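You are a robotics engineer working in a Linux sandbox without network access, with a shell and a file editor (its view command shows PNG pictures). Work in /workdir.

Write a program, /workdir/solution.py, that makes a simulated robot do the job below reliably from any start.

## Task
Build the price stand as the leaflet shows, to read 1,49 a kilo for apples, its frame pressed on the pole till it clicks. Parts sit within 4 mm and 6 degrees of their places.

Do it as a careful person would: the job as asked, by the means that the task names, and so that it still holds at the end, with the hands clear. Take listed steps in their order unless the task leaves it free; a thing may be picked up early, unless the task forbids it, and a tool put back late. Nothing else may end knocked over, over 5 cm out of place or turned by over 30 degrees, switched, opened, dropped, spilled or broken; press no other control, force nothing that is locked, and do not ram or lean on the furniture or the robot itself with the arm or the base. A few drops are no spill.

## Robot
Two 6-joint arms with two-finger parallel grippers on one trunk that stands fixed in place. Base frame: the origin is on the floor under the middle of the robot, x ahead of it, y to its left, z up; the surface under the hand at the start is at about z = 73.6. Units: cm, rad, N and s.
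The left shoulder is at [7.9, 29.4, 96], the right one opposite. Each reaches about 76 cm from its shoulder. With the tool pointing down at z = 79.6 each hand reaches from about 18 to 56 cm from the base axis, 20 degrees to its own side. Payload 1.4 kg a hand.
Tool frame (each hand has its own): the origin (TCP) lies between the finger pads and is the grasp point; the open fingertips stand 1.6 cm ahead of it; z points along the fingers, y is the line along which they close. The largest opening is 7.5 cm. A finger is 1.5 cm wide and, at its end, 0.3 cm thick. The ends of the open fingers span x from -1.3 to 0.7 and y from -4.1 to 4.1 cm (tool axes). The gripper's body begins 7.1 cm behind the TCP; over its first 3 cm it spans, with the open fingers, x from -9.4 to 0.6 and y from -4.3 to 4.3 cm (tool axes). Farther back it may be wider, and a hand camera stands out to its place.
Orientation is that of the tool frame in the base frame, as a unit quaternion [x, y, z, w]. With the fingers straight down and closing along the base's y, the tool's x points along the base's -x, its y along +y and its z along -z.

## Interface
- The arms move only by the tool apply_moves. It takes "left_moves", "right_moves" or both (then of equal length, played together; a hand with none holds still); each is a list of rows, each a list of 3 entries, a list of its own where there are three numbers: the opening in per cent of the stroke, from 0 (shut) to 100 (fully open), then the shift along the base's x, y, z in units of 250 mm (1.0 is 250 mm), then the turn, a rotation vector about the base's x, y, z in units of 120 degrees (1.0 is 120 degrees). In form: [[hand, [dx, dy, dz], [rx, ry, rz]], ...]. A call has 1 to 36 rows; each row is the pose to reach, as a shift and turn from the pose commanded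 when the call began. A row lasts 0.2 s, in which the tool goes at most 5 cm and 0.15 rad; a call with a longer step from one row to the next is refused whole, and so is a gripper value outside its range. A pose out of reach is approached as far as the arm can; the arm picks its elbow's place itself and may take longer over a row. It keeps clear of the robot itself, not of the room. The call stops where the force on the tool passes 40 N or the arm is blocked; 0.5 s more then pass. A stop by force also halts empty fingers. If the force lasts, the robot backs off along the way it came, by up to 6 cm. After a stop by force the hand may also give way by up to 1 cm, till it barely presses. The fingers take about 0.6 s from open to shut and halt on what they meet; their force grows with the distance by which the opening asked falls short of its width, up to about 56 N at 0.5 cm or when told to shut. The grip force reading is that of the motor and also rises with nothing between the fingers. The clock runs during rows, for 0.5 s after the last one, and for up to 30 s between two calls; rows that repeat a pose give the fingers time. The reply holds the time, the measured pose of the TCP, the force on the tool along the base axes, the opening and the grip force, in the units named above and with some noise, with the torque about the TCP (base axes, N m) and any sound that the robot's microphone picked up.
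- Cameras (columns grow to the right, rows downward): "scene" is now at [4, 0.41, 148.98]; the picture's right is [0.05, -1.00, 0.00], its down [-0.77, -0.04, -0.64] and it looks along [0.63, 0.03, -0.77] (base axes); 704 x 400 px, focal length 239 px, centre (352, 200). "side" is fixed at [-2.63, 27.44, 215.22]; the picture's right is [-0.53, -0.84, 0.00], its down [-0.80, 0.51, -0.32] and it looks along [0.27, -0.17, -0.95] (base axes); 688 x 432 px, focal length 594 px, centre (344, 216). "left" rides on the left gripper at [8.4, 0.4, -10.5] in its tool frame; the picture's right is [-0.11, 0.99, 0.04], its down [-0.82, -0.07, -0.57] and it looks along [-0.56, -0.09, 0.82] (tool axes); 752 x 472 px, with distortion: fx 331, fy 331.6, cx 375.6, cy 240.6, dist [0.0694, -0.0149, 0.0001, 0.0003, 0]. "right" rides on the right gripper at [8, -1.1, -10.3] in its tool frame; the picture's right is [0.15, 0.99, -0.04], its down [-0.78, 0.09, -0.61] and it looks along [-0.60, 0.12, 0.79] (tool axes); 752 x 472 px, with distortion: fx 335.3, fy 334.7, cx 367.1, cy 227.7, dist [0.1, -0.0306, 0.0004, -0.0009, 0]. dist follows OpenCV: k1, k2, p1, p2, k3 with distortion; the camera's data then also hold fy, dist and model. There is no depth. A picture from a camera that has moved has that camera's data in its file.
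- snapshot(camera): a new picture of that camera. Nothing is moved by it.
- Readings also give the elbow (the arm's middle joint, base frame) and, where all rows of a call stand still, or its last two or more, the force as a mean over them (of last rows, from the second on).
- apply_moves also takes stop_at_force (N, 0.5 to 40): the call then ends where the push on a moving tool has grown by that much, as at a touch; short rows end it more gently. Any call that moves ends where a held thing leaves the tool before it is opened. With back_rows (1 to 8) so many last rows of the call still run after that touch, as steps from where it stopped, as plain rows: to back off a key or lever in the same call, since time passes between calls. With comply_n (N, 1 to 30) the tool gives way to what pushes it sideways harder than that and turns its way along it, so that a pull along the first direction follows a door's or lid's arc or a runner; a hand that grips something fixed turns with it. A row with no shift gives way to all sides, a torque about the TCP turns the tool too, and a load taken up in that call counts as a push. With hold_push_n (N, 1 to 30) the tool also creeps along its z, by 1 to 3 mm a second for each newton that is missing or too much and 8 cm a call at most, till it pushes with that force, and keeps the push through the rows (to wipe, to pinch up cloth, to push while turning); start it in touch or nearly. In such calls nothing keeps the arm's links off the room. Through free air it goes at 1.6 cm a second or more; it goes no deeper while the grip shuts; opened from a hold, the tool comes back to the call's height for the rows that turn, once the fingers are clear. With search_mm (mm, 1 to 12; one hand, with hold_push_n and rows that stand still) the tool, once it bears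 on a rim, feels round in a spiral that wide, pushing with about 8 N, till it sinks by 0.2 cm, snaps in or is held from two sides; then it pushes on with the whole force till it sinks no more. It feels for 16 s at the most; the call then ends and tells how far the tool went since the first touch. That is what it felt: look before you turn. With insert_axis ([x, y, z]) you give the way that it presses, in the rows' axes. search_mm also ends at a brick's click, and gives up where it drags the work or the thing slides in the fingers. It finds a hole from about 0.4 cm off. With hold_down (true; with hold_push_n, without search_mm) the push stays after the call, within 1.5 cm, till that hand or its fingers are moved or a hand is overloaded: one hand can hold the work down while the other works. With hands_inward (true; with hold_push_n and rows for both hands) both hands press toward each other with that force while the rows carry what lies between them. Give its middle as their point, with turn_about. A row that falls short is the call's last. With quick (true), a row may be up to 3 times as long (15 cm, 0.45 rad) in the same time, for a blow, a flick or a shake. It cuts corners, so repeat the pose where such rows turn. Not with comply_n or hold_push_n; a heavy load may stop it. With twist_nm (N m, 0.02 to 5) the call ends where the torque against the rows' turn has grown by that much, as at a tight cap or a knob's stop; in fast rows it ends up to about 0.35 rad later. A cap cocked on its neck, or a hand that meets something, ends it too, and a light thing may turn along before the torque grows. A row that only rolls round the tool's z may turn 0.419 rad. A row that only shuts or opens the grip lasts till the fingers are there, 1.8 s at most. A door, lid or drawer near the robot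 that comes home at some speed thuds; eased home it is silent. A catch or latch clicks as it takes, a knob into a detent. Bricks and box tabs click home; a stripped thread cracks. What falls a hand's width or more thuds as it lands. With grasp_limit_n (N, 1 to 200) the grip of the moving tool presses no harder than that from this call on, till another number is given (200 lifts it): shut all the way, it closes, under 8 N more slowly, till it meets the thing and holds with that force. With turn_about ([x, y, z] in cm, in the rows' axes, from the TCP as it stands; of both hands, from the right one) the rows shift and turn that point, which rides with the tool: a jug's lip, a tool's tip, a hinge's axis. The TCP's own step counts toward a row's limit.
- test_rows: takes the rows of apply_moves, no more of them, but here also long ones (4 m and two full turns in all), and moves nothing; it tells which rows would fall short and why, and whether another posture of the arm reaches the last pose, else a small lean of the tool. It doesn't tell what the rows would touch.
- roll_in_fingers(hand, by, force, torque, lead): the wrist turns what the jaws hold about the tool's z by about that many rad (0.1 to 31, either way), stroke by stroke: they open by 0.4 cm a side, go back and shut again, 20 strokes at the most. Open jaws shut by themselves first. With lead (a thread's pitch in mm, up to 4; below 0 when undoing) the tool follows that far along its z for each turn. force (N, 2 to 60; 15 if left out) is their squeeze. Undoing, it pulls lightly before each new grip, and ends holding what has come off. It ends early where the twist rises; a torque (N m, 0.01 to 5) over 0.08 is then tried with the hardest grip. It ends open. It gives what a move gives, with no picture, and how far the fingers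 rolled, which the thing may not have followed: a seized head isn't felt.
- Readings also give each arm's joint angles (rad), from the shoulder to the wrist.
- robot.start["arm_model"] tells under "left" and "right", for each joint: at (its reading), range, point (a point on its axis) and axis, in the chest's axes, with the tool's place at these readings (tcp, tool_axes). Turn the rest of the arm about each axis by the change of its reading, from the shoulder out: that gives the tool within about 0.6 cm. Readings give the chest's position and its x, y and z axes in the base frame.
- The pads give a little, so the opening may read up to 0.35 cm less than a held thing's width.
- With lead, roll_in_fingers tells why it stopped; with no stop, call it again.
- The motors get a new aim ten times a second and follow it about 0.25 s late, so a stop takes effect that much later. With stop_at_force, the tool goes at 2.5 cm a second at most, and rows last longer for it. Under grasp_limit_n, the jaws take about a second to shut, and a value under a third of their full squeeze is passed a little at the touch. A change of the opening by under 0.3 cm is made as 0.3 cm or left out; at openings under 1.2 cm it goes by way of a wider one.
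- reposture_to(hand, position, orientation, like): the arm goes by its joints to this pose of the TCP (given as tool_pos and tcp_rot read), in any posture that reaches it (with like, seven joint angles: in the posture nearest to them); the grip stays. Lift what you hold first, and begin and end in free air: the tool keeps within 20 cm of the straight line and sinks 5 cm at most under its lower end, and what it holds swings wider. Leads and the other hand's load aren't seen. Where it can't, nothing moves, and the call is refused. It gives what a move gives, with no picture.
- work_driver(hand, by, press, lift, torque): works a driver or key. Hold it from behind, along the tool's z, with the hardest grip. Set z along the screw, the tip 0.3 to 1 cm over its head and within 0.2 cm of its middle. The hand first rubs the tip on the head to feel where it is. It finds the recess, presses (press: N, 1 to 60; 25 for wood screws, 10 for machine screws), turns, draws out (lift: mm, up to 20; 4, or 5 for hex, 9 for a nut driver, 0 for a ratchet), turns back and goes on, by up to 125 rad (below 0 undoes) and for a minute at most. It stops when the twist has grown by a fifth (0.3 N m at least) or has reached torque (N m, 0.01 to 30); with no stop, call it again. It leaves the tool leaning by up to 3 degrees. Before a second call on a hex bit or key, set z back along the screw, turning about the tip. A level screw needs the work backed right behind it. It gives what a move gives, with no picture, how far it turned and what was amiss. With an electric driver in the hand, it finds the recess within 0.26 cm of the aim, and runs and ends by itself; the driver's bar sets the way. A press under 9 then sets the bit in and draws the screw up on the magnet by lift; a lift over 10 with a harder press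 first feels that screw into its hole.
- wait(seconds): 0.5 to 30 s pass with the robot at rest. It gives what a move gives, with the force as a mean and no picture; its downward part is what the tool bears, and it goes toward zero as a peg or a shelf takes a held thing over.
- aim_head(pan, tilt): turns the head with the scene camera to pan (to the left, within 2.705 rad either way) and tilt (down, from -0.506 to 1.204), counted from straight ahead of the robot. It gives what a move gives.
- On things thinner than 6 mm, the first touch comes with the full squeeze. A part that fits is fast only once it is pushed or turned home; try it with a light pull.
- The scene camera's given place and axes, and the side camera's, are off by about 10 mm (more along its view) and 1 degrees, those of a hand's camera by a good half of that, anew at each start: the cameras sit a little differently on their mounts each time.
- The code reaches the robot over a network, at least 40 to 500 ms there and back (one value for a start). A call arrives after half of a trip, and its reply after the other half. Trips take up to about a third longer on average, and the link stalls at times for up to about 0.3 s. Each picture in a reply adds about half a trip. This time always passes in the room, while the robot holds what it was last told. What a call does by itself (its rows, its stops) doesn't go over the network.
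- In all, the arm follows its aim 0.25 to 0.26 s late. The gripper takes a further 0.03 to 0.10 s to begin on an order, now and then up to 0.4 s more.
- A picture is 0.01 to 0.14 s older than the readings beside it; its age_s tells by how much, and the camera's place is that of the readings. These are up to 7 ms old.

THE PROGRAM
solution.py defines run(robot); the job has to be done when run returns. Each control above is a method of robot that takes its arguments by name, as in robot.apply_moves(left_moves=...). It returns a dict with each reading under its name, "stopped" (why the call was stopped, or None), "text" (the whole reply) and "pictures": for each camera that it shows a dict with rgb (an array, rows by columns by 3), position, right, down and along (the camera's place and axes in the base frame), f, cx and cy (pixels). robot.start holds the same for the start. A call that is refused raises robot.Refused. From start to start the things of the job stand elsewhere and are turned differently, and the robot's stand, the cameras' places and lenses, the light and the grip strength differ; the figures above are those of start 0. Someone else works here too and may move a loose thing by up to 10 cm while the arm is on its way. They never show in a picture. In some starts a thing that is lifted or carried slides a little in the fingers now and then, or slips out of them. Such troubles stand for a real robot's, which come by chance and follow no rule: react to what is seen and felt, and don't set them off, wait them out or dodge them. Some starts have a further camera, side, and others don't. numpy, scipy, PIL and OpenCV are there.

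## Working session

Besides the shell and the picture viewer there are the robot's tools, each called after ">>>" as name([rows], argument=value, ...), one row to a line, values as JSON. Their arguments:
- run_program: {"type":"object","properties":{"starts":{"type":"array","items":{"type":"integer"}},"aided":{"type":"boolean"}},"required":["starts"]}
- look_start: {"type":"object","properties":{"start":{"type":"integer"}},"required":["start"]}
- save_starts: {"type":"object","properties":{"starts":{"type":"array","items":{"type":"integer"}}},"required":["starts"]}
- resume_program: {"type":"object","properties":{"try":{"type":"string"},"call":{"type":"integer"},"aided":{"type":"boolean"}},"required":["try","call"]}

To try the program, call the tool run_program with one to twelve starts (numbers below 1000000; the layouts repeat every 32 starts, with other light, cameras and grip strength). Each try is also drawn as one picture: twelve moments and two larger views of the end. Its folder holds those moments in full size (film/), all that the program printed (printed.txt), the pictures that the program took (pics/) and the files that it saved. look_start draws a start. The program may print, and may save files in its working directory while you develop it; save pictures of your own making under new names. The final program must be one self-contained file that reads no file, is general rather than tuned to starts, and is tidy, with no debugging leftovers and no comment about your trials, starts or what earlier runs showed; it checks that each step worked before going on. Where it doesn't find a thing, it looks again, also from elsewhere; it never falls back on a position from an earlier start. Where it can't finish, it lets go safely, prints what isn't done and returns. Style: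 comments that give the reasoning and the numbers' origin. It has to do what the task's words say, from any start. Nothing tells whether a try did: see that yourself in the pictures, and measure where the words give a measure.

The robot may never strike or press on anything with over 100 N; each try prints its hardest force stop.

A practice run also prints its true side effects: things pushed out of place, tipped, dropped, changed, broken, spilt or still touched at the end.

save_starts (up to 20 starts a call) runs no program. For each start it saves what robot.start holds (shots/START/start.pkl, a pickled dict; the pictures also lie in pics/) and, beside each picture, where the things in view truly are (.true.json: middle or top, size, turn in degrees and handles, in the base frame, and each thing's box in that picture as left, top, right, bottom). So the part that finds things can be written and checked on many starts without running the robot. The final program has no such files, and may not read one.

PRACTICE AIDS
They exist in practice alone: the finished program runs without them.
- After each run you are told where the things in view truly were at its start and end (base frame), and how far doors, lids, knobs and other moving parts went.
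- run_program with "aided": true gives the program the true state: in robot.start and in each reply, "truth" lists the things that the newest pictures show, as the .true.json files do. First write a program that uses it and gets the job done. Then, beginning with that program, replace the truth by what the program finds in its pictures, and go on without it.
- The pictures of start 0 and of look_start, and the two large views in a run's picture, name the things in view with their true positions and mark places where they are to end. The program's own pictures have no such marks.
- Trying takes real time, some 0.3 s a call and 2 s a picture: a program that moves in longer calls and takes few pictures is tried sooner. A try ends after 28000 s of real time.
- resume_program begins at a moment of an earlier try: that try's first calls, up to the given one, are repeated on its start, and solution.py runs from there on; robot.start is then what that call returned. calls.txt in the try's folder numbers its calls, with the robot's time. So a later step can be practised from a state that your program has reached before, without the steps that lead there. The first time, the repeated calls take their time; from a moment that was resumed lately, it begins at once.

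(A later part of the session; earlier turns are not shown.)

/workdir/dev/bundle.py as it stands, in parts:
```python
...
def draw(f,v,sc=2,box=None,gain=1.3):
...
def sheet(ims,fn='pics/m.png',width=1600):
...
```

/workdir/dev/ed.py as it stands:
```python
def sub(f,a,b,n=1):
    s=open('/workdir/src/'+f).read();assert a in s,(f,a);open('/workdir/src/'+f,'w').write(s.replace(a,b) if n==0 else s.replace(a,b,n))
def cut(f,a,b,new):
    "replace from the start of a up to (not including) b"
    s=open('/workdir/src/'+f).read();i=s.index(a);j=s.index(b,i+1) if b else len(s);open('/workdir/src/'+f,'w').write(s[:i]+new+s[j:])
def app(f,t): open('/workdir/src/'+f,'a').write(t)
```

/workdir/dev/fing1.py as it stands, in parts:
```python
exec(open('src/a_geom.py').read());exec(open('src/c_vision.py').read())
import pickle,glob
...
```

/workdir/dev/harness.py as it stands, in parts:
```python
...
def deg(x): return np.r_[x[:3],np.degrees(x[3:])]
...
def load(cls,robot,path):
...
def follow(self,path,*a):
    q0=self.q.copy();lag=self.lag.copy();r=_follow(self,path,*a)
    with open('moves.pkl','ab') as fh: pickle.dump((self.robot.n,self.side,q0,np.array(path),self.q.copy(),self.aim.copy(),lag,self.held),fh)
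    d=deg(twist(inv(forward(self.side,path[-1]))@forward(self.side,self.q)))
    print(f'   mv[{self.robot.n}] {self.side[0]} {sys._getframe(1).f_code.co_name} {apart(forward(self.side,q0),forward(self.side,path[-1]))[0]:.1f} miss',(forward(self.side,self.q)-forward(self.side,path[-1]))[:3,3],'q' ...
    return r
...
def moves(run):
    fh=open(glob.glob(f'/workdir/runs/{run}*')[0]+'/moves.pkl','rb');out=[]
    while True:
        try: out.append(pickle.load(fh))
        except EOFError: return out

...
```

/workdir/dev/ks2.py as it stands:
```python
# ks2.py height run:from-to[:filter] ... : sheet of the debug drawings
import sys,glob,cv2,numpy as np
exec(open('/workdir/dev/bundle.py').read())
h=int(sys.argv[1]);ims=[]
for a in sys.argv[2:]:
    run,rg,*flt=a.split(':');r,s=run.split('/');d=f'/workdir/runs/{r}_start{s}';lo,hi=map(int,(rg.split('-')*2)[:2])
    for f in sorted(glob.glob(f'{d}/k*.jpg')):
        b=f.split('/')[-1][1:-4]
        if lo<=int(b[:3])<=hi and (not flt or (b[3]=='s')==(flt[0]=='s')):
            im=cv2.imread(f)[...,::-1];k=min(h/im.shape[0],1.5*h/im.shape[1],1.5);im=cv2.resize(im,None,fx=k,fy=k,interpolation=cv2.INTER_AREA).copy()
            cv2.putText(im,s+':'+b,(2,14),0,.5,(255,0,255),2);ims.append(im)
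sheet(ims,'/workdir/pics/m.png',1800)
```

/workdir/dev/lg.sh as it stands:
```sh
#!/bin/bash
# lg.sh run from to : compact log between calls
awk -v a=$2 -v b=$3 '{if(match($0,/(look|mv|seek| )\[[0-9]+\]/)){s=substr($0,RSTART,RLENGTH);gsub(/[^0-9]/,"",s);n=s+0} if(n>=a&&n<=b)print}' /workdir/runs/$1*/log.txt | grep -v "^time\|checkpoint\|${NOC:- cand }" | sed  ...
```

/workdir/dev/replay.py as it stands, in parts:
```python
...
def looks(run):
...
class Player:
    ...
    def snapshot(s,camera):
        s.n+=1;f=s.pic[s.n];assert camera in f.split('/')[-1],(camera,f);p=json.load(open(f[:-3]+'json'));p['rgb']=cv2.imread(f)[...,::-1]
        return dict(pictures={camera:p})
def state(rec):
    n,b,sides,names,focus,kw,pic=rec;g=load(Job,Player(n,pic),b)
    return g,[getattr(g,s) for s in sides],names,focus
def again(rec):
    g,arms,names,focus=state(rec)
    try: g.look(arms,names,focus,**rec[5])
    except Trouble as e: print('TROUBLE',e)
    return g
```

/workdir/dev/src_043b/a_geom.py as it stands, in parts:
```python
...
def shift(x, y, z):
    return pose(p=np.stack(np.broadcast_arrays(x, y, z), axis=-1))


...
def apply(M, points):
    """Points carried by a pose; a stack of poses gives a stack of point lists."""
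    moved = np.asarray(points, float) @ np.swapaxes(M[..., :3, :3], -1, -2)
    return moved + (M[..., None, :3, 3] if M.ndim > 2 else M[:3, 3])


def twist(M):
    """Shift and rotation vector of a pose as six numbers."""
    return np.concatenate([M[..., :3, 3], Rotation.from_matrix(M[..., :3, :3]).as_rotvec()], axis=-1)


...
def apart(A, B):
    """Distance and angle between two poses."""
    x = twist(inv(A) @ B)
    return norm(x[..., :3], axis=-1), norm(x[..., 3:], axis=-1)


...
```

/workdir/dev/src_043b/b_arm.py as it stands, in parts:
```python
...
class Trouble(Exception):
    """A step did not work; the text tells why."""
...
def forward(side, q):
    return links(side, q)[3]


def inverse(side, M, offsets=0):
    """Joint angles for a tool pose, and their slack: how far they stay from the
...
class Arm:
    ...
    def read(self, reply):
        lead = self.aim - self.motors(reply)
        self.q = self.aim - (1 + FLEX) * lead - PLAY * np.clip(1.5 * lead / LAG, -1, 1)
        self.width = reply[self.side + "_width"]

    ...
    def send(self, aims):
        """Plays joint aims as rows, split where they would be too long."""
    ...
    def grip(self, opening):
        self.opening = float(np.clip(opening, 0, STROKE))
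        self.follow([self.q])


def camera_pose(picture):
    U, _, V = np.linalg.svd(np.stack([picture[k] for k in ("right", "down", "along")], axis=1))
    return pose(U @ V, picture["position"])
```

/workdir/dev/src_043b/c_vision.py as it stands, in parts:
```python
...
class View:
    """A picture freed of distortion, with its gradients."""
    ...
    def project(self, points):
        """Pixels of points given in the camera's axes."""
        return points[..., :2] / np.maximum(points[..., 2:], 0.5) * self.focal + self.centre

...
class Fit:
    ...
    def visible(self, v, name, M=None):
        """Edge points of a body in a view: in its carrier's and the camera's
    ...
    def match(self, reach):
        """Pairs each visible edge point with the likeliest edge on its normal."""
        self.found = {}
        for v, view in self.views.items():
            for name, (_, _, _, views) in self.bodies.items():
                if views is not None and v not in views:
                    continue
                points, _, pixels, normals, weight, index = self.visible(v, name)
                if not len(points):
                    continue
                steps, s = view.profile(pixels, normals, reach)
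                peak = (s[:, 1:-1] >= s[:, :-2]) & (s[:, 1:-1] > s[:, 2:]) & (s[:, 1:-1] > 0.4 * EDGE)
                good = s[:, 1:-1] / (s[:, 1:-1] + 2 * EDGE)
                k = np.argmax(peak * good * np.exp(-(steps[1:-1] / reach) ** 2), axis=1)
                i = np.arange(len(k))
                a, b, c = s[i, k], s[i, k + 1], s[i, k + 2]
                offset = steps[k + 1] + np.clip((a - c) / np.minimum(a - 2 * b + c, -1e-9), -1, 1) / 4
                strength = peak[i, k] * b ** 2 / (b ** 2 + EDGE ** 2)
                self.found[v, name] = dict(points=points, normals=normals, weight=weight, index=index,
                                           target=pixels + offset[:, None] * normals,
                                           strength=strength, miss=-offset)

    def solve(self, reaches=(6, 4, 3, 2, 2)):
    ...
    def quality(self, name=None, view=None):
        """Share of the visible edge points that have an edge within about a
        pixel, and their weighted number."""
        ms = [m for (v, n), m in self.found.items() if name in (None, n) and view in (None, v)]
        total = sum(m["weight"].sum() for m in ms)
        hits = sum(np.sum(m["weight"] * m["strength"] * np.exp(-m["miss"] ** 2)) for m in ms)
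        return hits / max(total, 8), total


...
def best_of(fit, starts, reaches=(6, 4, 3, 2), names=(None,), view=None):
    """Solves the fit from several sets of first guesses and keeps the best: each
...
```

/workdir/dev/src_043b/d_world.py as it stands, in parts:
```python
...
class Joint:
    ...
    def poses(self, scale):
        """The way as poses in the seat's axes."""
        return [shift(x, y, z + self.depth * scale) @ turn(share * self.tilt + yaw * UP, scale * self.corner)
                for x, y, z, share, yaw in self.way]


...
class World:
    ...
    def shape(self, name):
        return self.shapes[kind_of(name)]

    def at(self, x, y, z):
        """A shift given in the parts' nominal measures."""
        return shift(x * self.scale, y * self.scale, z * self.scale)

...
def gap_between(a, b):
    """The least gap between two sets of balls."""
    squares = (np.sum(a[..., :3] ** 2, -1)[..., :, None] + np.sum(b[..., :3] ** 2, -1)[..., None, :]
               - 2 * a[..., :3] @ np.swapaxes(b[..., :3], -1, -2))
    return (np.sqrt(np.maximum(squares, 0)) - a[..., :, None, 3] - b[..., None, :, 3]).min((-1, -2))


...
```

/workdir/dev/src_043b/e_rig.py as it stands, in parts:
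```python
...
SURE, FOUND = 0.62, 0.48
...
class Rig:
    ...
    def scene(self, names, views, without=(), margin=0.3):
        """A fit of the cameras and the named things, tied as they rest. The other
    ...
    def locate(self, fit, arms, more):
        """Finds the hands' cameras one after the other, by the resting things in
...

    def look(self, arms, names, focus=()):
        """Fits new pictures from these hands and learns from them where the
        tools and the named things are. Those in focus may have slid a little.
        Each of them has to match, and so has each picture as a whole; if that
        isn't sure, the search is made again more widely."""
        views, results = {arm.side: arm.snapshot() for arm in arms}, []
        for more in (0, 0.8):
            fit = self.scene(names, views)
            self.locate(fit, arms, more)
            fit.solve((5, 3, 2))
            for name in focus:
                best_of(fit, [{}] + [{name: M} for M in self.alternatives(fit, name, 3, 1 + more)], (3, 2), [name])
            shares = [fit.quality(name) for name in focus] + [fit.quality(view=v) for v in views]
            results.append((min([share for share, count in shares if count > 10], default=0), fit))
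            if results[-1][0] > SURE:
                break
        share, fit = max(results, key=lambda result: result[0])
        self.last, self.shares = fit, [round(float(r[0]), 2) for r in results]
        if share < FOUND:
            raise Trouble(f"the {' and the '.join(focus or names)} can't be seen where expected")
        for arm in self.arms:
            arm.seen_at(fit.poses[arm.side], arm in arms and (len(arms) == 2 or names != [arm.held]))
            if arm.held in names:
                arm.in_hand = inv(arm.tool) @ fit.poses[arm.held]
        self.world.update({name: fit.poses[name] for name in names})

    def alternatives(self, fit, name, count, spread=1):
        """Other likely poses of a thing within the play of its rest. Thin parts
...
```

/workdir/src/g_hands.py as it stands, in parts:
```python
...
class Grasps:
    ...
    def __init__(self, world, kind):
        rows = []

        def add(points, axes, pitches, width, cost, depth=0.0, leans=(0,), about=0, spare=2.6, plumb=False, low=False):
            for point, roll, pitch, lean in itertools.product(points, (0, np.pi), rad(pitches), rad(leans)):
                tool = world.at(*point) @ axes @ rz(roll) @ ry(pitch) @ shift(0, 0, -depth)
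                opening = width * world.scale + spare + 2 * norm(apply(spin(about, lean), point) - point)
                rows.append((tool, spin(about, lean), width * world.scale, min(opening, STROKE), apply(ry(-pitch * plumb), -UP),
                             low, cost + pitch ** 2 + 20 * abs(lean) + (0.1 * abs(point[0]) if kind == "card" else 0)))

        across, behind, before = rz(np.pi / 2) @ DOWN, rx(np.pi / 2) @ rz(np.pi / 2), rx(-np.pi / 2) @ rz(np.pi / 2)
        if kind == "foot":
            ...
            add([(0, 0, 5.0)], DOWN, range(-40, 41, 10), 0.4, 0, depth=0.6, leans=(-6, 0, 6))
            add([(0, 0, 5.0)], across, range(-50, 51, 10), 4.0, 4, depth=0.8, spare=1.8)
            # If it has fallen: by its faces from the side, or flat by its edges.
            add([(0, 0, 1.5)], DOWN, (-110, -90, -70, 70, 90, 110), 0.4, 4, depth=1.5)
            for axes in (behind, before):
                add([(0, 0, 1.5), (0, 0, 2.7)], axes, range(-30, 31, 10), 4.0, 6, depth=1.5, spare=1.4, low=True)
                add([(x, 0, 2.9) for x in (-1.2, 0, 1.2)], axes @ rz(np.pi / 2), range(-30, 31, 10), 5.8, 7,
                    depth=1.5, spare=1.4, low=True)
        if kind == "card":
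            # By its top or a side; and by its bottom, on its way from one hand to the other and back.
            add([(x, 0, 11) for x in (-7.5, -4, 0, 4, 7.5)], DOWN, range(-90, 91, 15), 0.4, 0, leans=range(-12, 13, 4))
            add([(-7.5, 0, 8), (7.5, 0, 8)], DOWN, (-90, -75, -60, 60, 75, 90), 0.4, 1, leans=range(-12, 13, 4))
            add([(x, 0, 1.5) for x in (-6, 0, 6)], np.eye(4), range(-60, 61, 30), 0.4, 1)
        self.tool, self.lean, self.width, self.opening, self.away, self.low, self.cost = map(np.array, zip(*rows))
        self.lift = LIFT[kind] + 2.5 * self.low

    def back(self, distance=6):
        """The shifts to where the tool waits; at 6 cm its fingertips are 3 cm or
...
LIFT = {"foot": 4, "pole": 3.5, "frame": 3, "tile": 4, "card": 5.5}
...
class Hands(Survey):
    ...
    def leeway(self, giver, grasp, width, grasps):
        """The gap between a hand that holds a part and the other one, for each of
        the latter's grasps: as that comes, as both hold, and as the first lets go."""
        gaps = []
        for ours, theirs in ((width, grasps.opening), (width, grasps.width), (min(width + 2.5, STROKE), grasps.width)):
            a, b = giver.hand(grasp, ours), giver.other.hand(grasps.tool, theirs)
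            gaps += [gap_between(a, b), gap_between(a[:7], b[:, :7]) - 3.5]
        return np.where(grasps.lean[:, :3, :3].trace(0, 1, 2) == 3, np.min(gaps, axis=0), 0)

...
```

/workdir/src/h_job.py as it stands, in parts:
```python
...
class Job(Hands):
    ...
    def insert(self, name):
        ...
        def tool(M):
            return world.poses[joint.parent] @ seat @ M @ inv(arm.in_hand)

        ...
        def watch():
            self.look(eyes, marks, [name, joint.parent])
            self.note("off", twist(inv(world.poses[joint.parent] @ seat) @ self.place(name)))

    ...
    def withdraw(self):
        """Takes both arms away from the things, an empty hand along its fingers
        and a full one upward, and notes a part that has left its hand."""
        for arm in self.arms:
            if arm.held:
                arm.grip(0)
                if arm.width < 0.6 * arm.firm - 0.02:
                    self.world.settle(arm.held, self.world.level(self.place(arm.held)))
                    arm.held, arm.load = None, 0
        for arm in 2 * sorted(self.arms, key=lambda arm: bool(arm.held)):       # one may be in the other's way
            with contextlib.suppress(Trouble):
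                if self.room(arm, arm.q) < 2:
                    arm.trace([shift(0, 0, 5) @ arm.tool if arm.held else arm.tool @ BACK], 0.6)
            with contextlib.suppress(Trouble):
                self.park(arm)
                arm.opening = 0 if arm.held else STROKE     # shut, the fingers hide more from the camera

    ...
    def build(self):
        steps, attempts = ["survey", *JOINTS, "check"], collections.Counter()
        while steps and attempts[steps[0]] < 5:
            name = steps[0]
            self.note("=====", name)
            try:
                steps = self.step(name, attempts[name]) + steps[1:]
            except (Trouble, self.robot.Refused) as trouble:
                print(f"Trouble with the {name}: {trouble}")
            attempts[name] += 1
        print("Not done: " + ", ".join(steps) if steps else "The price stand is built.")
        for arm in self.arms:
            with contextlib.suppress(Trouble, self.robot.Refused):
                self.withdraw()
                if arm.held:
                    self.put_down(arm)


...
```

```bash
cd /workdir && ls runs/045_start399/pics; cat > /tmp/a.py <<'E'
exec(open('/workdir/dev/replay.py').read())
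rec=looks('044_start399')[269];g=again(rec)
for m in moves('044_start399'):
    if m[0]==273: g.right.q=m[4];g.right.width=0.84
ims=[]
for f in sorted(glob.glob('/workdir/runs/045_start399/pics/*.png'))[-3:]:
    p=json.load(open(f[:-3]+'json'));p['rgb']=cv2.imread(f)[...,::-1];v=View(p);side=f.split('_')[-1][:-4]
    cam=camera_pose(p)@g.head_error if side=='scene' else getattr(g,side).camera
    k=8 if side=='scene' else 3
    im=cv2.resize((255*(p['rgb']/255.)**.55).astype('uint8'),None,fx=k,fy=k,interpolation=cv2.INTER_CUBIC)
    for a,c in zip(g.arms,((255,0,0),(0,255,255))):
        for s in (1,-1):
            px=(v.project(apply(inv(cam)@a.tool,(FINGER_LINE+[0,a.width/2,0])*[1,s,1]))+.5)*k
            cv2.polylines(im,[px.astype('int32')],False,c,1)
    c=((v.project(apply(inv(cam),g.right.tool[None,:3,3]))[0]+.5)*k).astype(int)
    ims.append(im[max(c[1]-300,0):c[1]+450,max(c[0]-280,0):c[0]+280])
sheet(ims,'/workdir/pics/m.png',1700)
E
python3 /tmp/a.py
```

```text
317_scene.json
317_scene.png
318_left.json
318_left.png
319_right.json
319_right.png
```

View /workdir/pics/m.png

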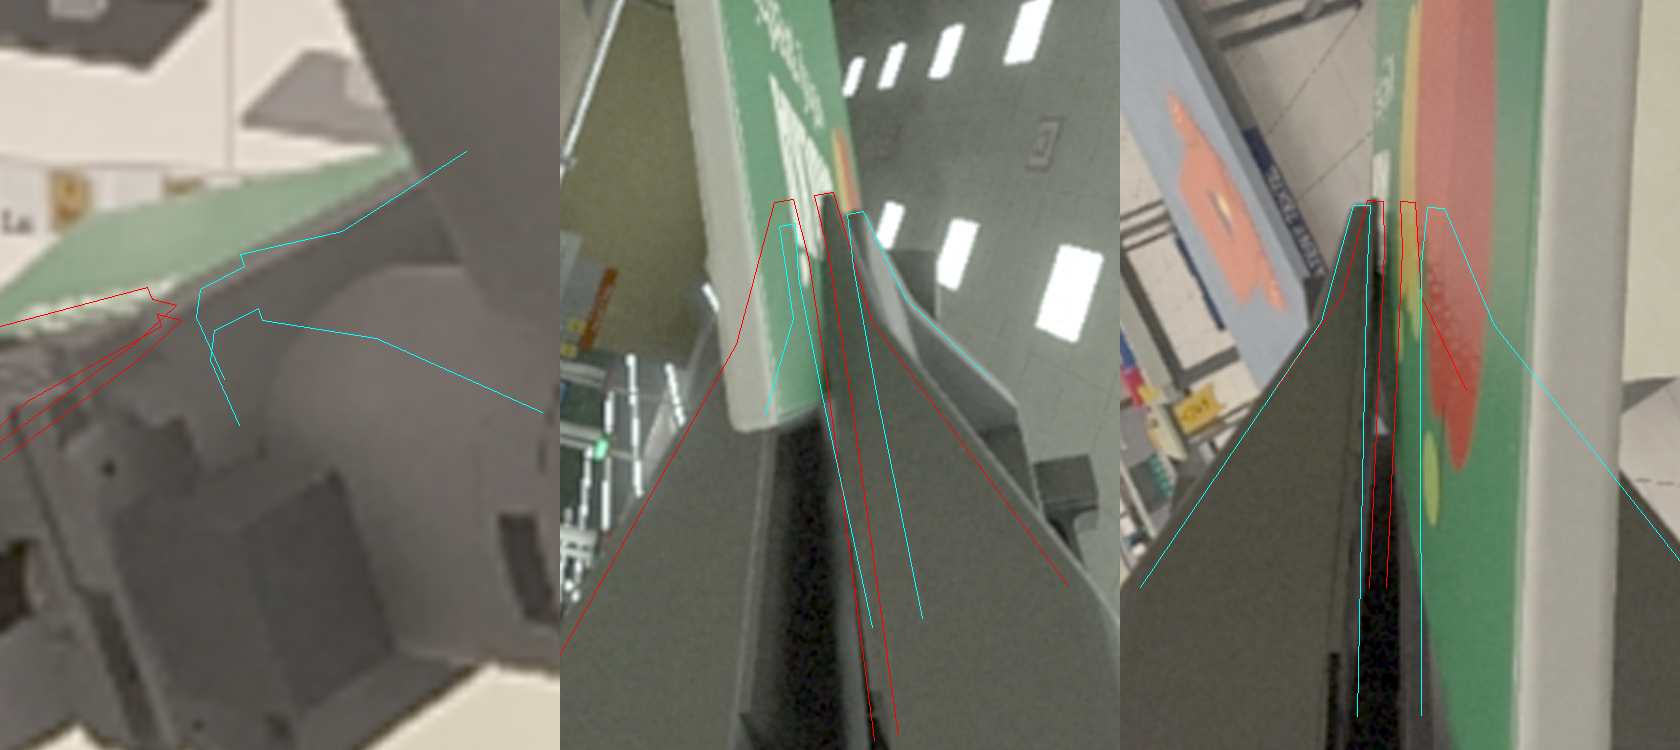

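```bash
cd /workdir && python3 - <<'E'
import sys;sys.path.insert(0,'dev')
from ed import *
sub('h_job.py','''            if arm.held:
                arm.grip(0)
                if arm.width''','''            if arm.held:
                arm.send([arm.aim])     # the fingers go on shutting
                if arm.width''')
sub('g_hands.py','''        def add(points, axes, pitches, width, cost, depth=0.0, leans=(0,), about=0, spare=2.6, plumb=False, low=False):
            for point, roll, pitch, lean in itertools.product(points, (0, np.pi), rad(pitches), rad(leans)):
                tool = world.at(*point) @ axes @ rz(roll) @ ry(pitch) @ shift(0, 0, -depth)''',
'''        def add(points, axes, pitches, width, cost, depth=0.0, leans=(0,), about=0, spare=2.6, plumb=False, low=False):
            for point, roll, pitch, lean in itertools.product(points, (0, np.pi), rad(pitches), rad(leans)):
                tool = world.at(*point) @ axes @ rz(roll) @ ry(pitch) @ shift(0.5 * card, 0, -depth)''')
sub('g_hands.py','''        rows = []

''','''        # The wide card can turn between the pads. So it is held near its middle and
        # with the middle of the pads, which is 0.5 cm beside the TCP.
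        rows, card = [], kind == "card"

''')
sub('g_hands.py','''(0.1 * abs(point[0]) if kind == "card" else 0)''','''0.1 * abs(point[0]) * card''')
sub('g_hands.py','''        if kind == "card":
''','''        if card:
''')
sub('g_hands.py','''[(x, 0, 11) for x in (-7.5, -4, 0, 4, 7.5)]''','''[(x, 0, 10.5) for x in (-7.5, -4, 0, 4, 7.5)]''')
sub('g_hands.py','''        self.lift = LIFT[kind] + 2.5 * self.low
''','''        self.lift = LIFT[kind] + 2.5 * self.low
        self.play = 1.3 * card      # two hands on the card see it edge-on, and so not how far apart they are
''')
sub('g_hands.py','''            gaps += [gap_between(a, b), gap_between''','''            gaps += [gap_between(a, b) - grasps.play, gap_between''')
cut('e_rig.py','''        Each of them has to match, and so has''','''        share, fit = max(results''','''        Each of them has to match, and so has each picture as a whole; if that
        isn't sure, the search is made again more widely. If that fails, a part
        that the other hand watches may have turned between the pads."""
        views, results, in_hand = {arm.side: arm.snapshot() for arm in arms}, [], arms[0].in_hand
        for more in (0, 0.8):
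            results.append(self.fitted(views, names, focus, more))
            if results[-1][0] > SURE:
                break
        for angle in rad([15, -15, 30, -30, 45, -45]):
            if arms[0].held and len(arms) == 2 and max(share for share, _ in results) < FOUND:
                arms[0].in_hand = ry(angle) @ in_hand
                share, fit = self.fitted(views, names, focus, 0.4)
                results += [(share, fit)] * (share > SURE)
                arms[0].in_hand = in_hand
''')
sub('e_rig.py','''    def look(self, arms''','''    def fitted(self, views, names, focus, more):
        """One fit of the hands' pictures, and the share of its worst match."""
        fit = self.scene(names, views)
        self.locate(fit, [getattr(self, side) for side in views], more)
        fit.solve((5, 3, 2))
        for name in focus:
            best_of(fit, [{}] + [{name: M} for M in self.alternatives(fit, name, 3, 1 + more)], (3, 2), [name])
        shares = [fit.quality(name) for name in focus] + [fit.quality(view=v) for v in views]
        return float(min([share for share, count in shares if count > 10], default=0)), fit

    def look(self, arms''')
sub('h_job.py','''            self.look(eyes, marks, [name, joint.parent])
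''','''            before = arm.in_hand
            self.look(eyes, marks, [name, joint.parent])
            if apart(before, arm.in_hand)[1] > 0.2:     # too much for the way as it was planned
                raise Trouble(f"the {name} has turned in the fingers")
''')
sub('h_job.py','attempts[steps[0]] < 5','attempts[steps[0]] < 7')
E
sed -i "s/'F',self.robot.rep\[self.side+'_ft_force'\])/'F',self.robot.rep[self.side+'_ft_force'],*(['w%.2f'%self.width] if len(path)==1 else []))/" dev/harness.py
cat > /tmp/a.py <<'E'
exec(open('/workdir/dev/replay.py').read())
for n in (304,313,326):
    rec=looks('044_start394')[n];g0=state(rec)[0];t=time.time();g=again(rec)
    print(n,g.shares,time.time()-t,deg(twist(g.right.in_hand@inv(g0.right.in_hand))),deg(twist(inv(g0.right.tool)@g.right.tool)))
E
python3 /tmp/a.py; cat dev/feas4.py; grep -n "card" src/d_world.py
```

```text
TROUBLE the card and the frame can't be seen where expected
304 [0.36, 0.27] 23.537389993667603 [0. 0. 0. 0. 0. 0.] [0. 0. 0. 0. 0. 0.]
313 [0.35, 0.56] 5.915785074234009 [ 0.57  0.17  0.86 -1.43 21.47 -1.44] [ 0.34 -0.16  0.47  0.79  9.43 -0.63]
TROUBLE the card and the frame can't be seen where expected
326 [0.36, 0.26] 17.559525966644287 [0. 0. 0. 0. 0. 0.] [0. 0. 0. 0. 0. 0.]
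# best option for each part in each layout
exec(open('dev/feas3.py').read().split("if __name__")[0])
BR={s%32:find_brink(View(p),c,t) for s,p,c,t in pickle.load(open('/workdir/dev/heads.pkl','rb'))}
for s in map(int,sys.argv[1:]):
    try: g=job(s)
    except Exception as e: print(s,'skip',repr(e));continue
    g.brink=BR[s%32];w=g.world;t=time.time();g.choose_station();w.poses["foot"]=g.station;out=f"{s:2d} {g.station[:2,3]} {np.degrees(yaw_of(g.station)):.0f} {time.time()-t:.0f}s"
    for name,joint in list(JOINTS.items())[1:]:
        goals=w.poses[joint.parent]@g.seats(name);G=Grasps(w,kind_of(name))
        if name in w.poses:
            for g.daring in (0,.5,1):
                o=g.plan(name,G,goals)
                if o: break
            H=o and np.isinf(g.put_costs(o[1],name,G.tool,G.width,goals).min(0)[o[2]])
            out+=f' {name[-4:]}:'+(f'{o[0]:.0f}{o[1].side[0]}{"H" if H else ""}{"!" if g.daring else ""}' if o else 'NONE')
        w.poses[name],w.rests[name]=goals[0],(joint.parent,SEATED,None)
    print(out,flush=True)
36:    "card": block(9, 0.2, 0, 12.5),
94:    # The card comes up against the tiles' backs, then slides down along the back wall.
95:    "card": Joint("frame", (0, 0.405, 2.75), 4.65, corner=9, tilt=(0, 0.085), way=[
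```

```bash
cd /workdir && cat > /tmp/a.py <<'E'
exec(open('/workdir/dev/replay.py').read())
ims=[]
for n in (304,326):
    rec=looks('044_start394')[n];g,arms,names,focus=state(rec);views={a.side:a.snapshot() for a in arms};ih=g.right.in_hand
    for ang in (15,-15,30,-30,45):
        g.right.in_hand=ry(rad(ang))@ih;s,f=g.fitted(views,names,focus,0.4)
        print(n,ang,'%.2f'%s,np.array([f.quality('card',v) for v in views]).ravel(),deg(twist(inv(f.poses['right']@inv(g.right.mount))@f.poses['card']@inv(ih))),deg(twist(inv(g.right.camera)@f.poses['right'])))
        if ang in(30,15) or n==326 and ang==-15:
            for v in views: im=draw(f,v,2,True);ims.append(cv2.resize(im,None,fx=400/im.shape[0],fy=400/im.shape[0]))
sheet(ims,'/workdir/pics/m.png',1800)
E
python3 /tmp/a.py
```

```text
304 15 0.54 [ 0.62 13.    0.73 39.5 ] [ 0.28 -0.01  0.36 -0.43 26.5  -0.05] [-0.15  0.53  0.14  5.63  0.29  0.42]
304 -15 0.27 [ 0.39 14.    0.24 69.  ] [  0.08  -0.    -0.03  -0.12 -15.61   0.22] [ 0.93 -0.23 -0.12 -0.22 -2.21 -1.11]
304 30 0.50 [ 0.5  15.    0.84 41.  ] [ 0.15 -0.01  0.33 -0.21 31.57 -0.31] [ 0.24 -0.78  0.32  1.28 -1.01 -0.43]
304 -30 0.33 [ 0.75 23.    0.19 70.5 ] [ -0.28  -0.06  -0.69   1.84 -13.27  -0.36] [-0.13  0.05 -0.35  0.66 -0.55 -0.02]
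304 45 0.48 [ 0.48 13.    0.9  40.  ] [ 0.26 -0.02  0.19 -0.23 36.86 -0.42] [ 0.22 -1.73  0.32 -3.71 -1.07 -0.38]
326 15 0.49 [ 0.49 15.    0.82 36.  ] [ 0.22 -0.02  0.1  -0.14 17.1  -0.96] [ 0.18 -0.37 -0.02  0.36 -0.61 -0.98]
326 -15 0.27 [ 0.28 14.    0.27 58.5 ] [ -0.08   0.01   0.07  -0.03 -14.17   0.41] [-0.05  0.    0.03  0.18  0.63 -0.31]
326 30 0.43 [ 0.43 13.    0.75 34.  ] [ 0.27 -0.03  0.14 -0.2  21.25 -0.67] [ 0.54 -0.51  0.15 -1.41 -1.68 -1.07]
326 -30 0.20 [ 0.2  14.    0.22 60.5 ] [ -0.06  -0.01  -0.06  -0.11 -28.87   0.13] [-0.14  0.19 -0.05  0.32 -0.1  -0.8 ]
326 45 0.28 [ 0.57 11.    0.18 31.  ] [ 0.14  0.    0.26  0.18 33.13 -0.17] [ 0.18  0.09  0.34 -0.59 -0.23  0.07]
```

View /workdir/pics/m.png

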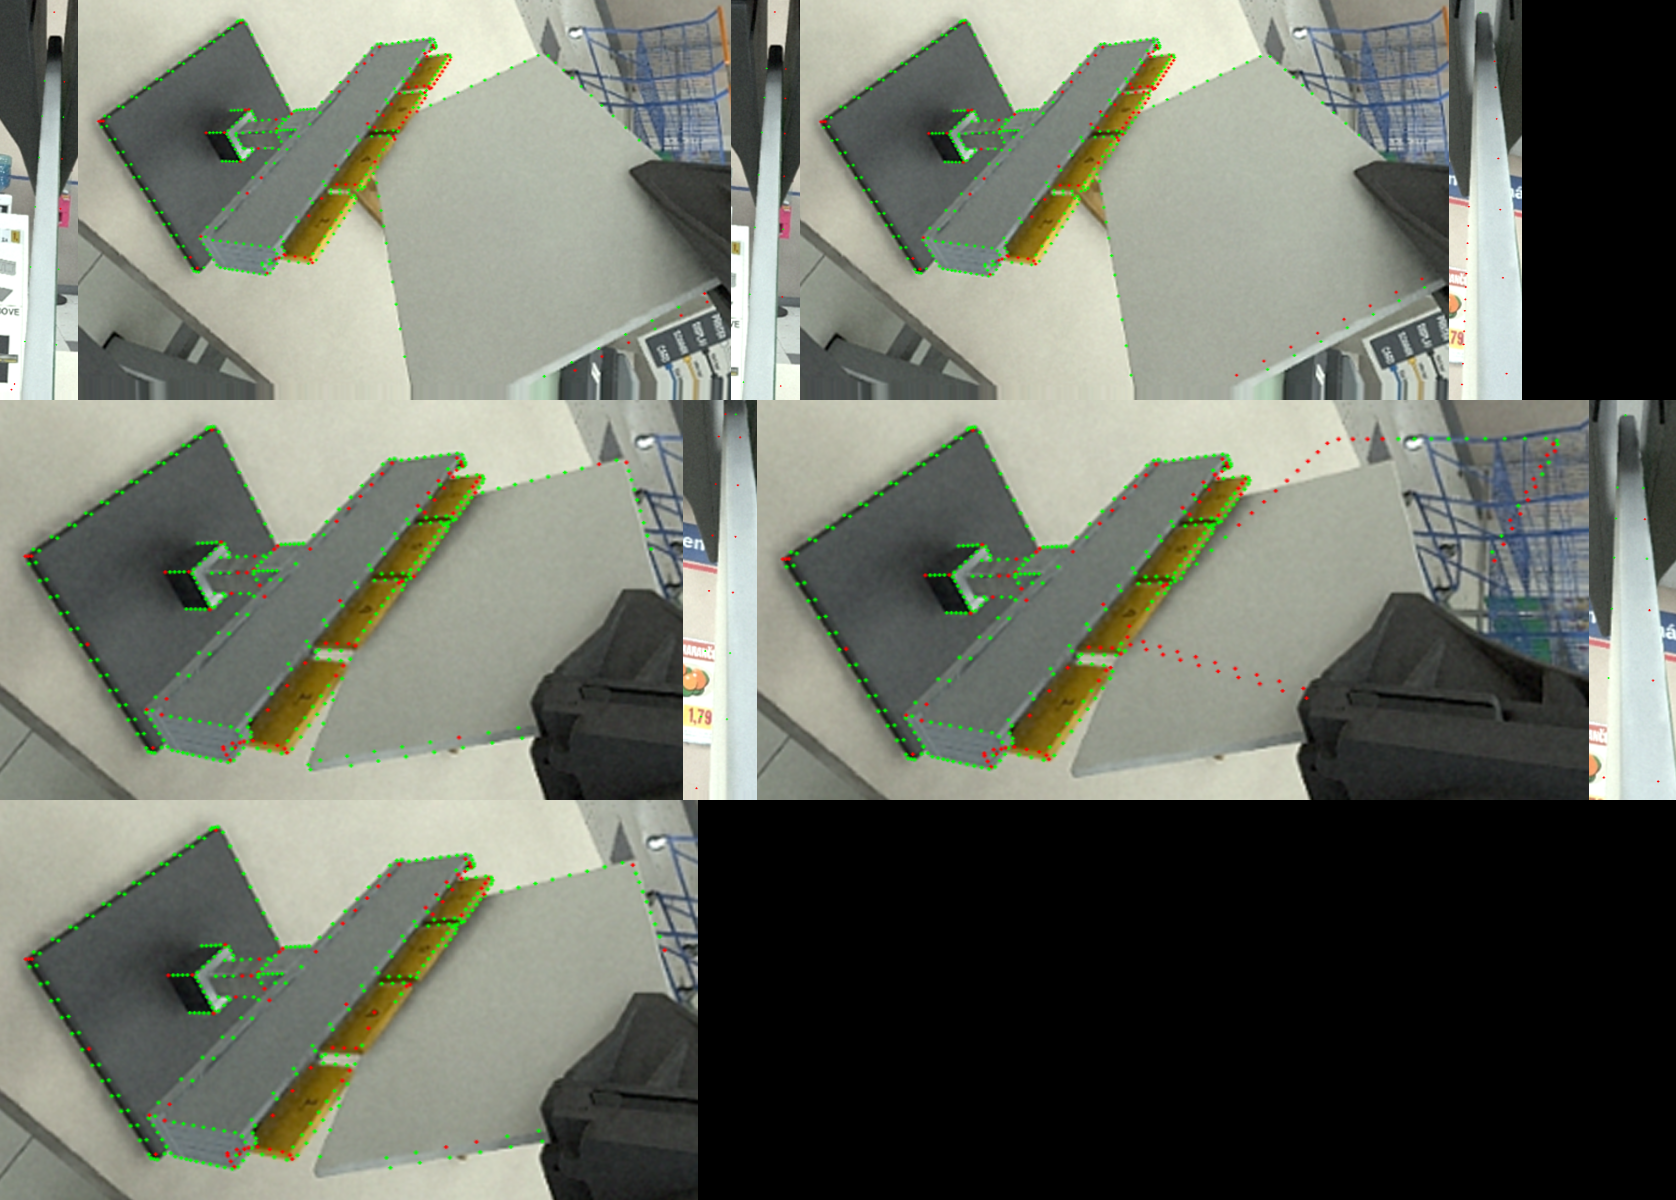

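```bash
cd /workdir && python3 - <<'E'
import sys;sys.path.insert(0,'dev')
from ed import *
sub('c_vision.py','''                points, _, pixels, normals, weight, index = self.visible(v, name)
                if not len''','''                points, local, pixels, normals, weight, index = self.visible(v, name)
                if not len''')
sub('c_vision.py','''                                           strength=strength, miss=-offset)''','''                                           strength=strength, miss=-offset, near=np.maximum(13 / local[:, 2], 1))''')
sub('c_vision.py','''np.exp(-m["miss"] ** 2))''','''np.exp(-(m["miss"] / m["near"]) ** 2))''')
sub('c_vision.py','''within about a
        pixel, and their weighted number."""''','''within about a
        pixel or, from close by, 0.4 mm; and their weighted number."""''')
E
cat > /tmp/a.py <<'E'
exec(open('/workdir/dev/replay.py').read())
for n in (285,292,304,313,326):
    rec=looks('044_start394')[n];g0=state(rec)[0];t=time.time();g=again(rec)
    print(n,g.shares,time.time()-t,[g.last.quality('card',v) for v in g.last.views],n>290 and deg(twist(g.right.in_hand@inv(g0.right.in_hand))),deg(twist(inv(g0.right.tool)@g.right.tool)))
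    if n==292: m=g.last.found['right','card'];print(m['miss'],m['strength'],m['near'],m['weight'])
E
python3 /tmp/a.py
```

```text
285 [0.62, 0.8] 0.7111620903015137 [(np.float64(0.8437604358832091), np.float64(16.0)), (np.float64(0.8047303345698384), np.float64(26.0))] False [ 0.02 -0.02 -0.11 -0.06  0.1   0.05]
292 [0.69] 0.1972494125366211 [(np.float64(0.6915431745935993), np.float64(14.0))] [ 0.33 -0.01  0.41  0.02 -4.92 -0.26] [-0. -0.  0.  0. -0. -0.]
[ 0.39 -0.21 -0.48  2.12  1.91  1.17  1.23  1.08  0.12 -1.42  0.   -0.68 -1.2  -1.36] [1.   0.99 1.   0.99 1.   0.99 1.   1.   0.99 0.83 0.98 0.99 1.   1.  ] [1.69 1.68 1.8  1.78 1.76 1.74 1.72 1.7  1.79 1.77 1.75 1.73 1.71 1.69] [1. 1. 1. 1. 1. 1. 1. 1. 1. 1. 1. 1. 1. 1.]
304 [0.39, 0.3, 0.7] 8.978837013244629 [(np.float64(0.81234439441336), np.float64(42.0)), (np.float64(0.8538660374748338), np.float64(12.0))] [ 0.19 -0.    0.65 -0.1  25.99 -0.07] [ 0.57 -0.04  0.62  0.97  6.36  0.01]
313 [0.37, 0.57] 6.190346956253052 [(np.float64(0.507113326719117), np.float64(43.0)), (np.float64(0.7011121607470874), np.float64(23.0))] [ 0.57  0.17  0.86 -1.43 21.47 -1.44] [ 0.34 -0.16  0.47  0.79  9.43 -0.63]
TROUBLE the card and the frame can't be seen where expected
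326 [0.39, 0.29] 17.652275323867798 [(np.float64(0.3795213725121933), np.float64(51.5)), (np.float64(0.4258274780898709), np.float64(15.0))] [0. 0. 0. 0. 0. 0.] [0. 0. 0. 0. 0. 0.]
```

```bash
cd /workdir && python3 - <<'E'
import sys;sys.path.insert(0,'dev')
from ed import *
cut('e_rig.py','''        for angle in rad([15, -15''','''        share, fit = max(results''','''        if arms[0].held and len(arms) == 2 and max(share for share, _ in results) < SURE:
            for angle in rad([15, -15, 30, -30, 45, -45]):
                arms[0].in_hand = ry(angle) @ in_hand
                share, fit = self.fitted(views, names, focus, 0.4)
                results.append((share - (SURE - FOUND), fit))       # an unlikely pose has to match better
            arms[0].in_hand = in_hand
''')
sub('e_rig.py','''        shares = [fit.quality(name) for name in focus] + [fit.quality(view=v) for v in views]
        return float(min([share for share, count in shares if count > 10], default=0)), fit
''','''        shares = [share for share, count in map(fit.quality, focus) if count > 10]
        shares += [share for share, count in (fit.quality(view=v) for v in views) if count > 20]
        return float(min(shares, default=0)), fit
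''')
E
python3 /tmp/a.py | cut -c1-250; (python3 dev/feas4.py 10 15 17 > /tmp/f1 &  python3 dev/feas4.py 20 21 25 7 > /tmp/f2; wait; cat /tmp/f1 /tmp/f2); dev/lg.sh 044_start390 155 166 200;  dev/lg.sh 044_start391 245 259 200; dev/lg.sh 044_start411 196 210 200
```

```text
285 [0.77] 0.3766815662384033 [(np.float64(0.6172920304928595), np.float64(16.0)), (np.float64(0.8568779441812079), np.float64(26.0))] False [ 0.03 -0.05  0.02 -0.02 -0.03 -0.11]
292 [0.69] 0.20217657089233398 [(np.float64(0.6915431745935993), np.float64(14.0))] [ 0.33 -0.01  0.41  0.02 -4.92 -0.26] [-0. -0.  0.  0. -0. -0.]
[ 0.39 -0.21 -0.48  2.12  1.91  1.17  1.23  1.08  0.12 -1.42  0.   -0.68 -1.2  -1.36] [1.   0.99 1.   0.99 1.   0.99 1.   1.   0.99 0.83 0.98 0.99 1.   1.  ] [1.69 1.68 1.8  1.78 1.76 1.74 1.72 1.7  1.79 1.77 1.75 1.73 1.71 1.69] [1. 1. 1. 1. 1. 1. 1
304 [0.39, 0.3, 0.56, 0.15, 0.57, 0.06, 0.59, 0.19] 24.035795211791992 [(np.float64(0.9016290970865058), np.float64(40.5)), (np.float64(0.6172970164710684), np.float64(12.0))] [ 0.24  0.01  0.1   0.24 37.03  0.11] [ 0.52 -0.05  0.87  0.26 -3.94  0.32
313 [0.37, 0.57, 0.34, 0.18, 0.56, 0.07, 0.56, -0.01] 22.700653314590454 [(np.float64(0.507113326719117), np.float64(43.0)), (np.float64(0.7011121607470874), np.float64(23.0))] [ 0.57  0.17  0.86 -1.43 21.47 -1.44] [ 0.34 -0.16  0.47  0.79  9.43 -0.6
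TROUBLE the card and the frame can't be seen where expected
326 [0.39, 0.45, 0.46, 0.2, 0.29, 0.08, 0.14, 0.04] 17.538329124450684 [(np.float64(0.7957294651520441), np.float64(39.0)), (np.float64(0.1044689286796743), np.float64(15.0))] [0. 0. 0. 0. 0. 0.] [0. 0. 0. 0. 0. 0.]
10 [30.  2.] -85 21s pole:2l rame:8lH  one:3r four:2r nine:2r kilo:2r card:7lH
15 [35.7  9.7] -6 24s pole:2l rame:8lH  one:2r four:3r nine:5l kilo:3r card:6lH
17 [28.  2.] -85 22s pole:2l rame:8lH  one:3r four:3r nine:2r kilo:2r card:12lH
20 [ 28. -16.] -5 23s pole:2l rame:7lH  one:2r four:2r nine:2r kilo:3r card:7lH
21 [30.  0.] -85 20s pole:3l rame:8lH  one:2r four:2r nine:2r kilo:2r card:8r
25 [28. 10.] -45 21s pole:2l rame:8lH  one:2r four:2r nine:2r kilo:2r card:7l
 7 [28.  6.] -25 17s pole:2l rame:8rH  one:2r four:3r nine:2r kilo:4r card:5l
 mv[155] l trace 1.1 miss [-0.1 -0.0 -0.1] F [0.0, 0.0, 1.2]
 mv[156] l grip 0.0 miss [0.0 0. -0.0] F [0.0, 0.9, 0.3]
 mv[157] l grip 0.0 miss [-0. -0. -0.] F [-0.4, 0.4, 0.7]
 mv[158] l trace 5.0 miss [0.2 0.1 0.2] F [0.7, -1.4, -1.7]
 look[160] l+r S[0.7] foot:0.98/0.8 pole:0.00/0.6 frame:0.79/0.6 one:0.84/0.7 dl[-0.0 0.0 -0.0 -0.0 -0.1 0.1] dr[-0. -0.0 0. 0.0 0.1 0.0] d_tile one[-0.2 -0.1 -0.0 0.7 -1.3 -0.9]
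height 0.05
===== tile four
 mv[162] r travel 78.0 miss [0.1 0.1 -0.0] F [2.6, -1.4, 0.5]
 mv[163] l travel 61.5 miss [-0.1 -0.2 0.1] F [-2.3, 4.6, 0.4]
 look[164] l S[0.6] rack:0.6 nine:0.7 seven:0.7 kilo:0.6 six:0.7 four:0.6 dl[0.4 0.1 0.2 -0.4 -0.4 0.4] d_tile four[0.1 0.0 -0. -0.0 0.0 0.5]
Trouble with the tile four: no hand can reach the tile four
===== tile four
 mv[166] l travel 77.7 miss [0.1 -0.0 -0.1] F [3.0, 1.0, 0.9]
 mv[245] r settle 1.1 miss [-0.2 -0.0 -0.0] F [-4.7, -1.0, 0.8]
 mv[246] r settle 0.3 miss [-0.1 -0.0 0.] F [-2.1, 0.1, 0.4]
 mv[247] r trace 3.4 miss [0.1 0.1 0.3] F [0.5, -1.1, 1.9]
 look[248] r S[0.7] rack:0.6 seven:0.9 kilo:0.7 six:0.9 dr[0.0 -0. -0.0 -0.2 -0.0 0.0] d_tile kilo[-0.0 0.0 0. -0.1 0.1 -0.0]
 mv[249] r settle 0.5 miss [0.0 0.0 0.1] F [-1.2, -0.3, 1.6]
 mv[250] r settle 0.2 miss [-0.0 0.0 -0.0] F [-1.9, -1.2, 0.1]
 mv[251] r grip 0.0 miss [-0.0 -0.0 -0.0] F [-2.8, -1.1, -0.1]
 mv[252] r trace 4.0 miss [0.2 0.0 0.4] F [-1.5, -1.0, -1.4]
 look[253] r S[0.42, 0.4] kilo:0.4 rack:0.6 seven:0.8 six:0.9 dr[0. 0. 0. 0. 0. 0.] d_tile kilo[0. 0. 0. 0. 0. 0.]
 mv[254] r trace 4.5 miss [0.2 0.1 1.7] F [1.4, -0.7, 12.1]
 mv[255] r grip 0.0 miss [0.0 -0.0 -0.0] F [-5.9, -0.8, 1.0]
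 mv[256] r grip 0.0 miss [0.0 0.0 0.0] F [-6.0, -1.3, -0.3]
 mv[257] r trace 5.0 miss [0.1 0.0 -0.3] F [-4.8, 0.3, -0.9]
Trouble with the tile kilo: the tile kilo can't be seen where expected
===== tile kilo
 mv[258] r travel 48.4 miss [0.2 0.1 -0.1] F [2.5, -2.7, 1.8]
 mv[196] l travel 69.6 miss [-0.0 -0.1 0.1] F [-4.0, 4.1, -0.4]
 look[197] l S[0.7] rack:0.7 nine:0.8 seven:0.7 kilo:0.8 six:0.6 dl[0.3 0.2 0.1 -0.1 1.0 -0.4] d_tile nine[0.1 -0.1 0.0 -1.4 -0.1 -3.2]
 mv[198] l trace 2.5 miss [0.0 0.2 0.0] F [-4.6, 4.9, 0.2]
 look[199] l S[0.7] rack:0.7 nine:0.8 seven:0.6 kilo:0.8 six:0.7 dl[-0.0 -0. -0. 0.0 -0.2 -0.] d_tile nine[-0.0 -0.1 -0. -1.0 0.1 -1.8]
 mv[200] l settle 0.2 miss [0.0 -0.1 0.3] F [-4.9, 4.9, -0.9]
 mv[201] l trace 3.7 miss [0.2 -0.4 -0.0] F [-4.3, 4.5, 0.9]
 look[202] l S[0.7] rack:0.7 nine:0.8 seven:0.8 kilo:0.8 six:0.8 dl[0.0 -0.1 0.0 0.2 -0. 0.0] d_tile nine[0.0 0.3 -0. -0.5 0.4 0.0]
 mv[203] l settle 0.5 miss [0.4 0.4 0.1] F [-4.2, 4.2, 0.1]
 mv[204] l settle 0.6 miss [-0.6 0.2 -1.2] F [2.7, -3.6, 0.4]
 mv[205] l settle 1.5 miss [-0.0 0.4 -0.8] F [-3.3, 1.6, -1.3]
 mv[206] l settle 1.0 miss [-0.4 0.2 -0.6] F [3.2, -2.7, 0.0]
 mv[207] l settle 0.8 miss [0.4 -0.1 0.7] F [-1.9, 2.3, -0.4]
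 mv[208] l grip 0.0 miss [0.3 -0.0 1.3] F [-2.1, 3.1, 1.4]
Trouble with the tile nine: the left hand can't reach that far
===== tile nine
 mv[209] l grip 0.0 miss [-0.0 0.0 0.0] F [1.8, -0.4, 0.0]
```

```bash
cd /workdir && cat > /tmp/a.py <<'E'
exec(open('/workdir/dev/replay.py').read())
np.set_printoptions(precision=3)
for m in moves('044_start411'):
    if 196<=m[0]<=209: print(m[0],m[4],'want',np.round(1000*(m[3][-1]-m[2])).astype(int),'got',np.round(1000*(m[4]-m[2])).astype(int),'lead',np.round(1000*(m[5]-m[4])).astype(int),'slack %.1f'%inverse(m[1],forward(m[1],m[4]))[1])
E
python3 /tmp/a.py; python3 dev/ks2.py 300 044/391:248-253 044/411:197-202 044/390:164
```

```text
196 [-0.802  0.928  0.96   0.721  0.221  0.466] want [-1647   927  -646  -470   221   468] got [-1650   921  -640  -476   221   471] lead [-10  31 -27  26 -18  19] slack 3.2
198 [-0.796  1.028  0.852  0.747  0.279  0.506] want [   1  104 -114   24   55   42] got [   5  100 -108   25   58   40] lead [-15  33 -30 -23 -19 -15] slack 2.2
200 [-0.798  1.065  0.767  0.807  0.293  0.54 ] want [  0  47 -94  73  16  34] got [ -1  37 -85  60  14  33] lead [ -4  42 -36  37  23  22] slack 1.6
201 [-0.814  1.206  0.629  0.791  0.296  0.53 ] want [ -15  129 -119   -7    1  -17] got [ -17  141 -138  -16    2  -10] lead [-12  26 -13 -15   8 -23] slack 0.8
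203 [-0.803  1.291  0.436  0.942  0.278  0.538] want [   0   87 -192  148  -24    0] got [  11   85 -193  151  -18    8] lead [-16  34 -22  27 -25 -15] slack 0.1
204 [-0.807  1.297  0.478  0.916  0.309  0.526] want [  0   0  11 -20  29 -10] got [ -4   6  42 -26  31 -12] lead [ -1   3 -15 -13  21 -18] slack 0.2
205 [-0.804  1.288  0.48   0.911  0.289  0.526] want [  0   0 -44  15 -16   0] got [  3  -9   2  -5 -20  -1] lead [ -4  12 -70  49 -18  -6] slack 0.2
206 [-0.805  1.294  0.463  0.927  0.306  0.524] want [  0   0 -26   7  15   0] got [ -1   6 -18  16  18  -2] lead [ -3   3 -39  27  18  -4] slack 0.2
207 [-0.803  1.292  0.419  0.93   0.298  0.533] want [  0   0 -21   0  -8   4] got [  2  -1 -43   3  -9   9] lead [ -5   4 -13  14 -19  16] slack 0.1
208 [-0.801  1.303  0.348  0.974  0.291  0.539] want [0 0 0 0 0 0] got [  2  11 -71  44  -7   6] lead [ -7  -6  59 -30   0   2] slack -0.1
209 [-0.801  1.313  0.324  0.99   0.291  0.54 ] want [0 0 0 0 0 0] got [  0  10 -23  15   0   1] lead [ -5 -17  21 -17  -1   1] slack -0.1
```

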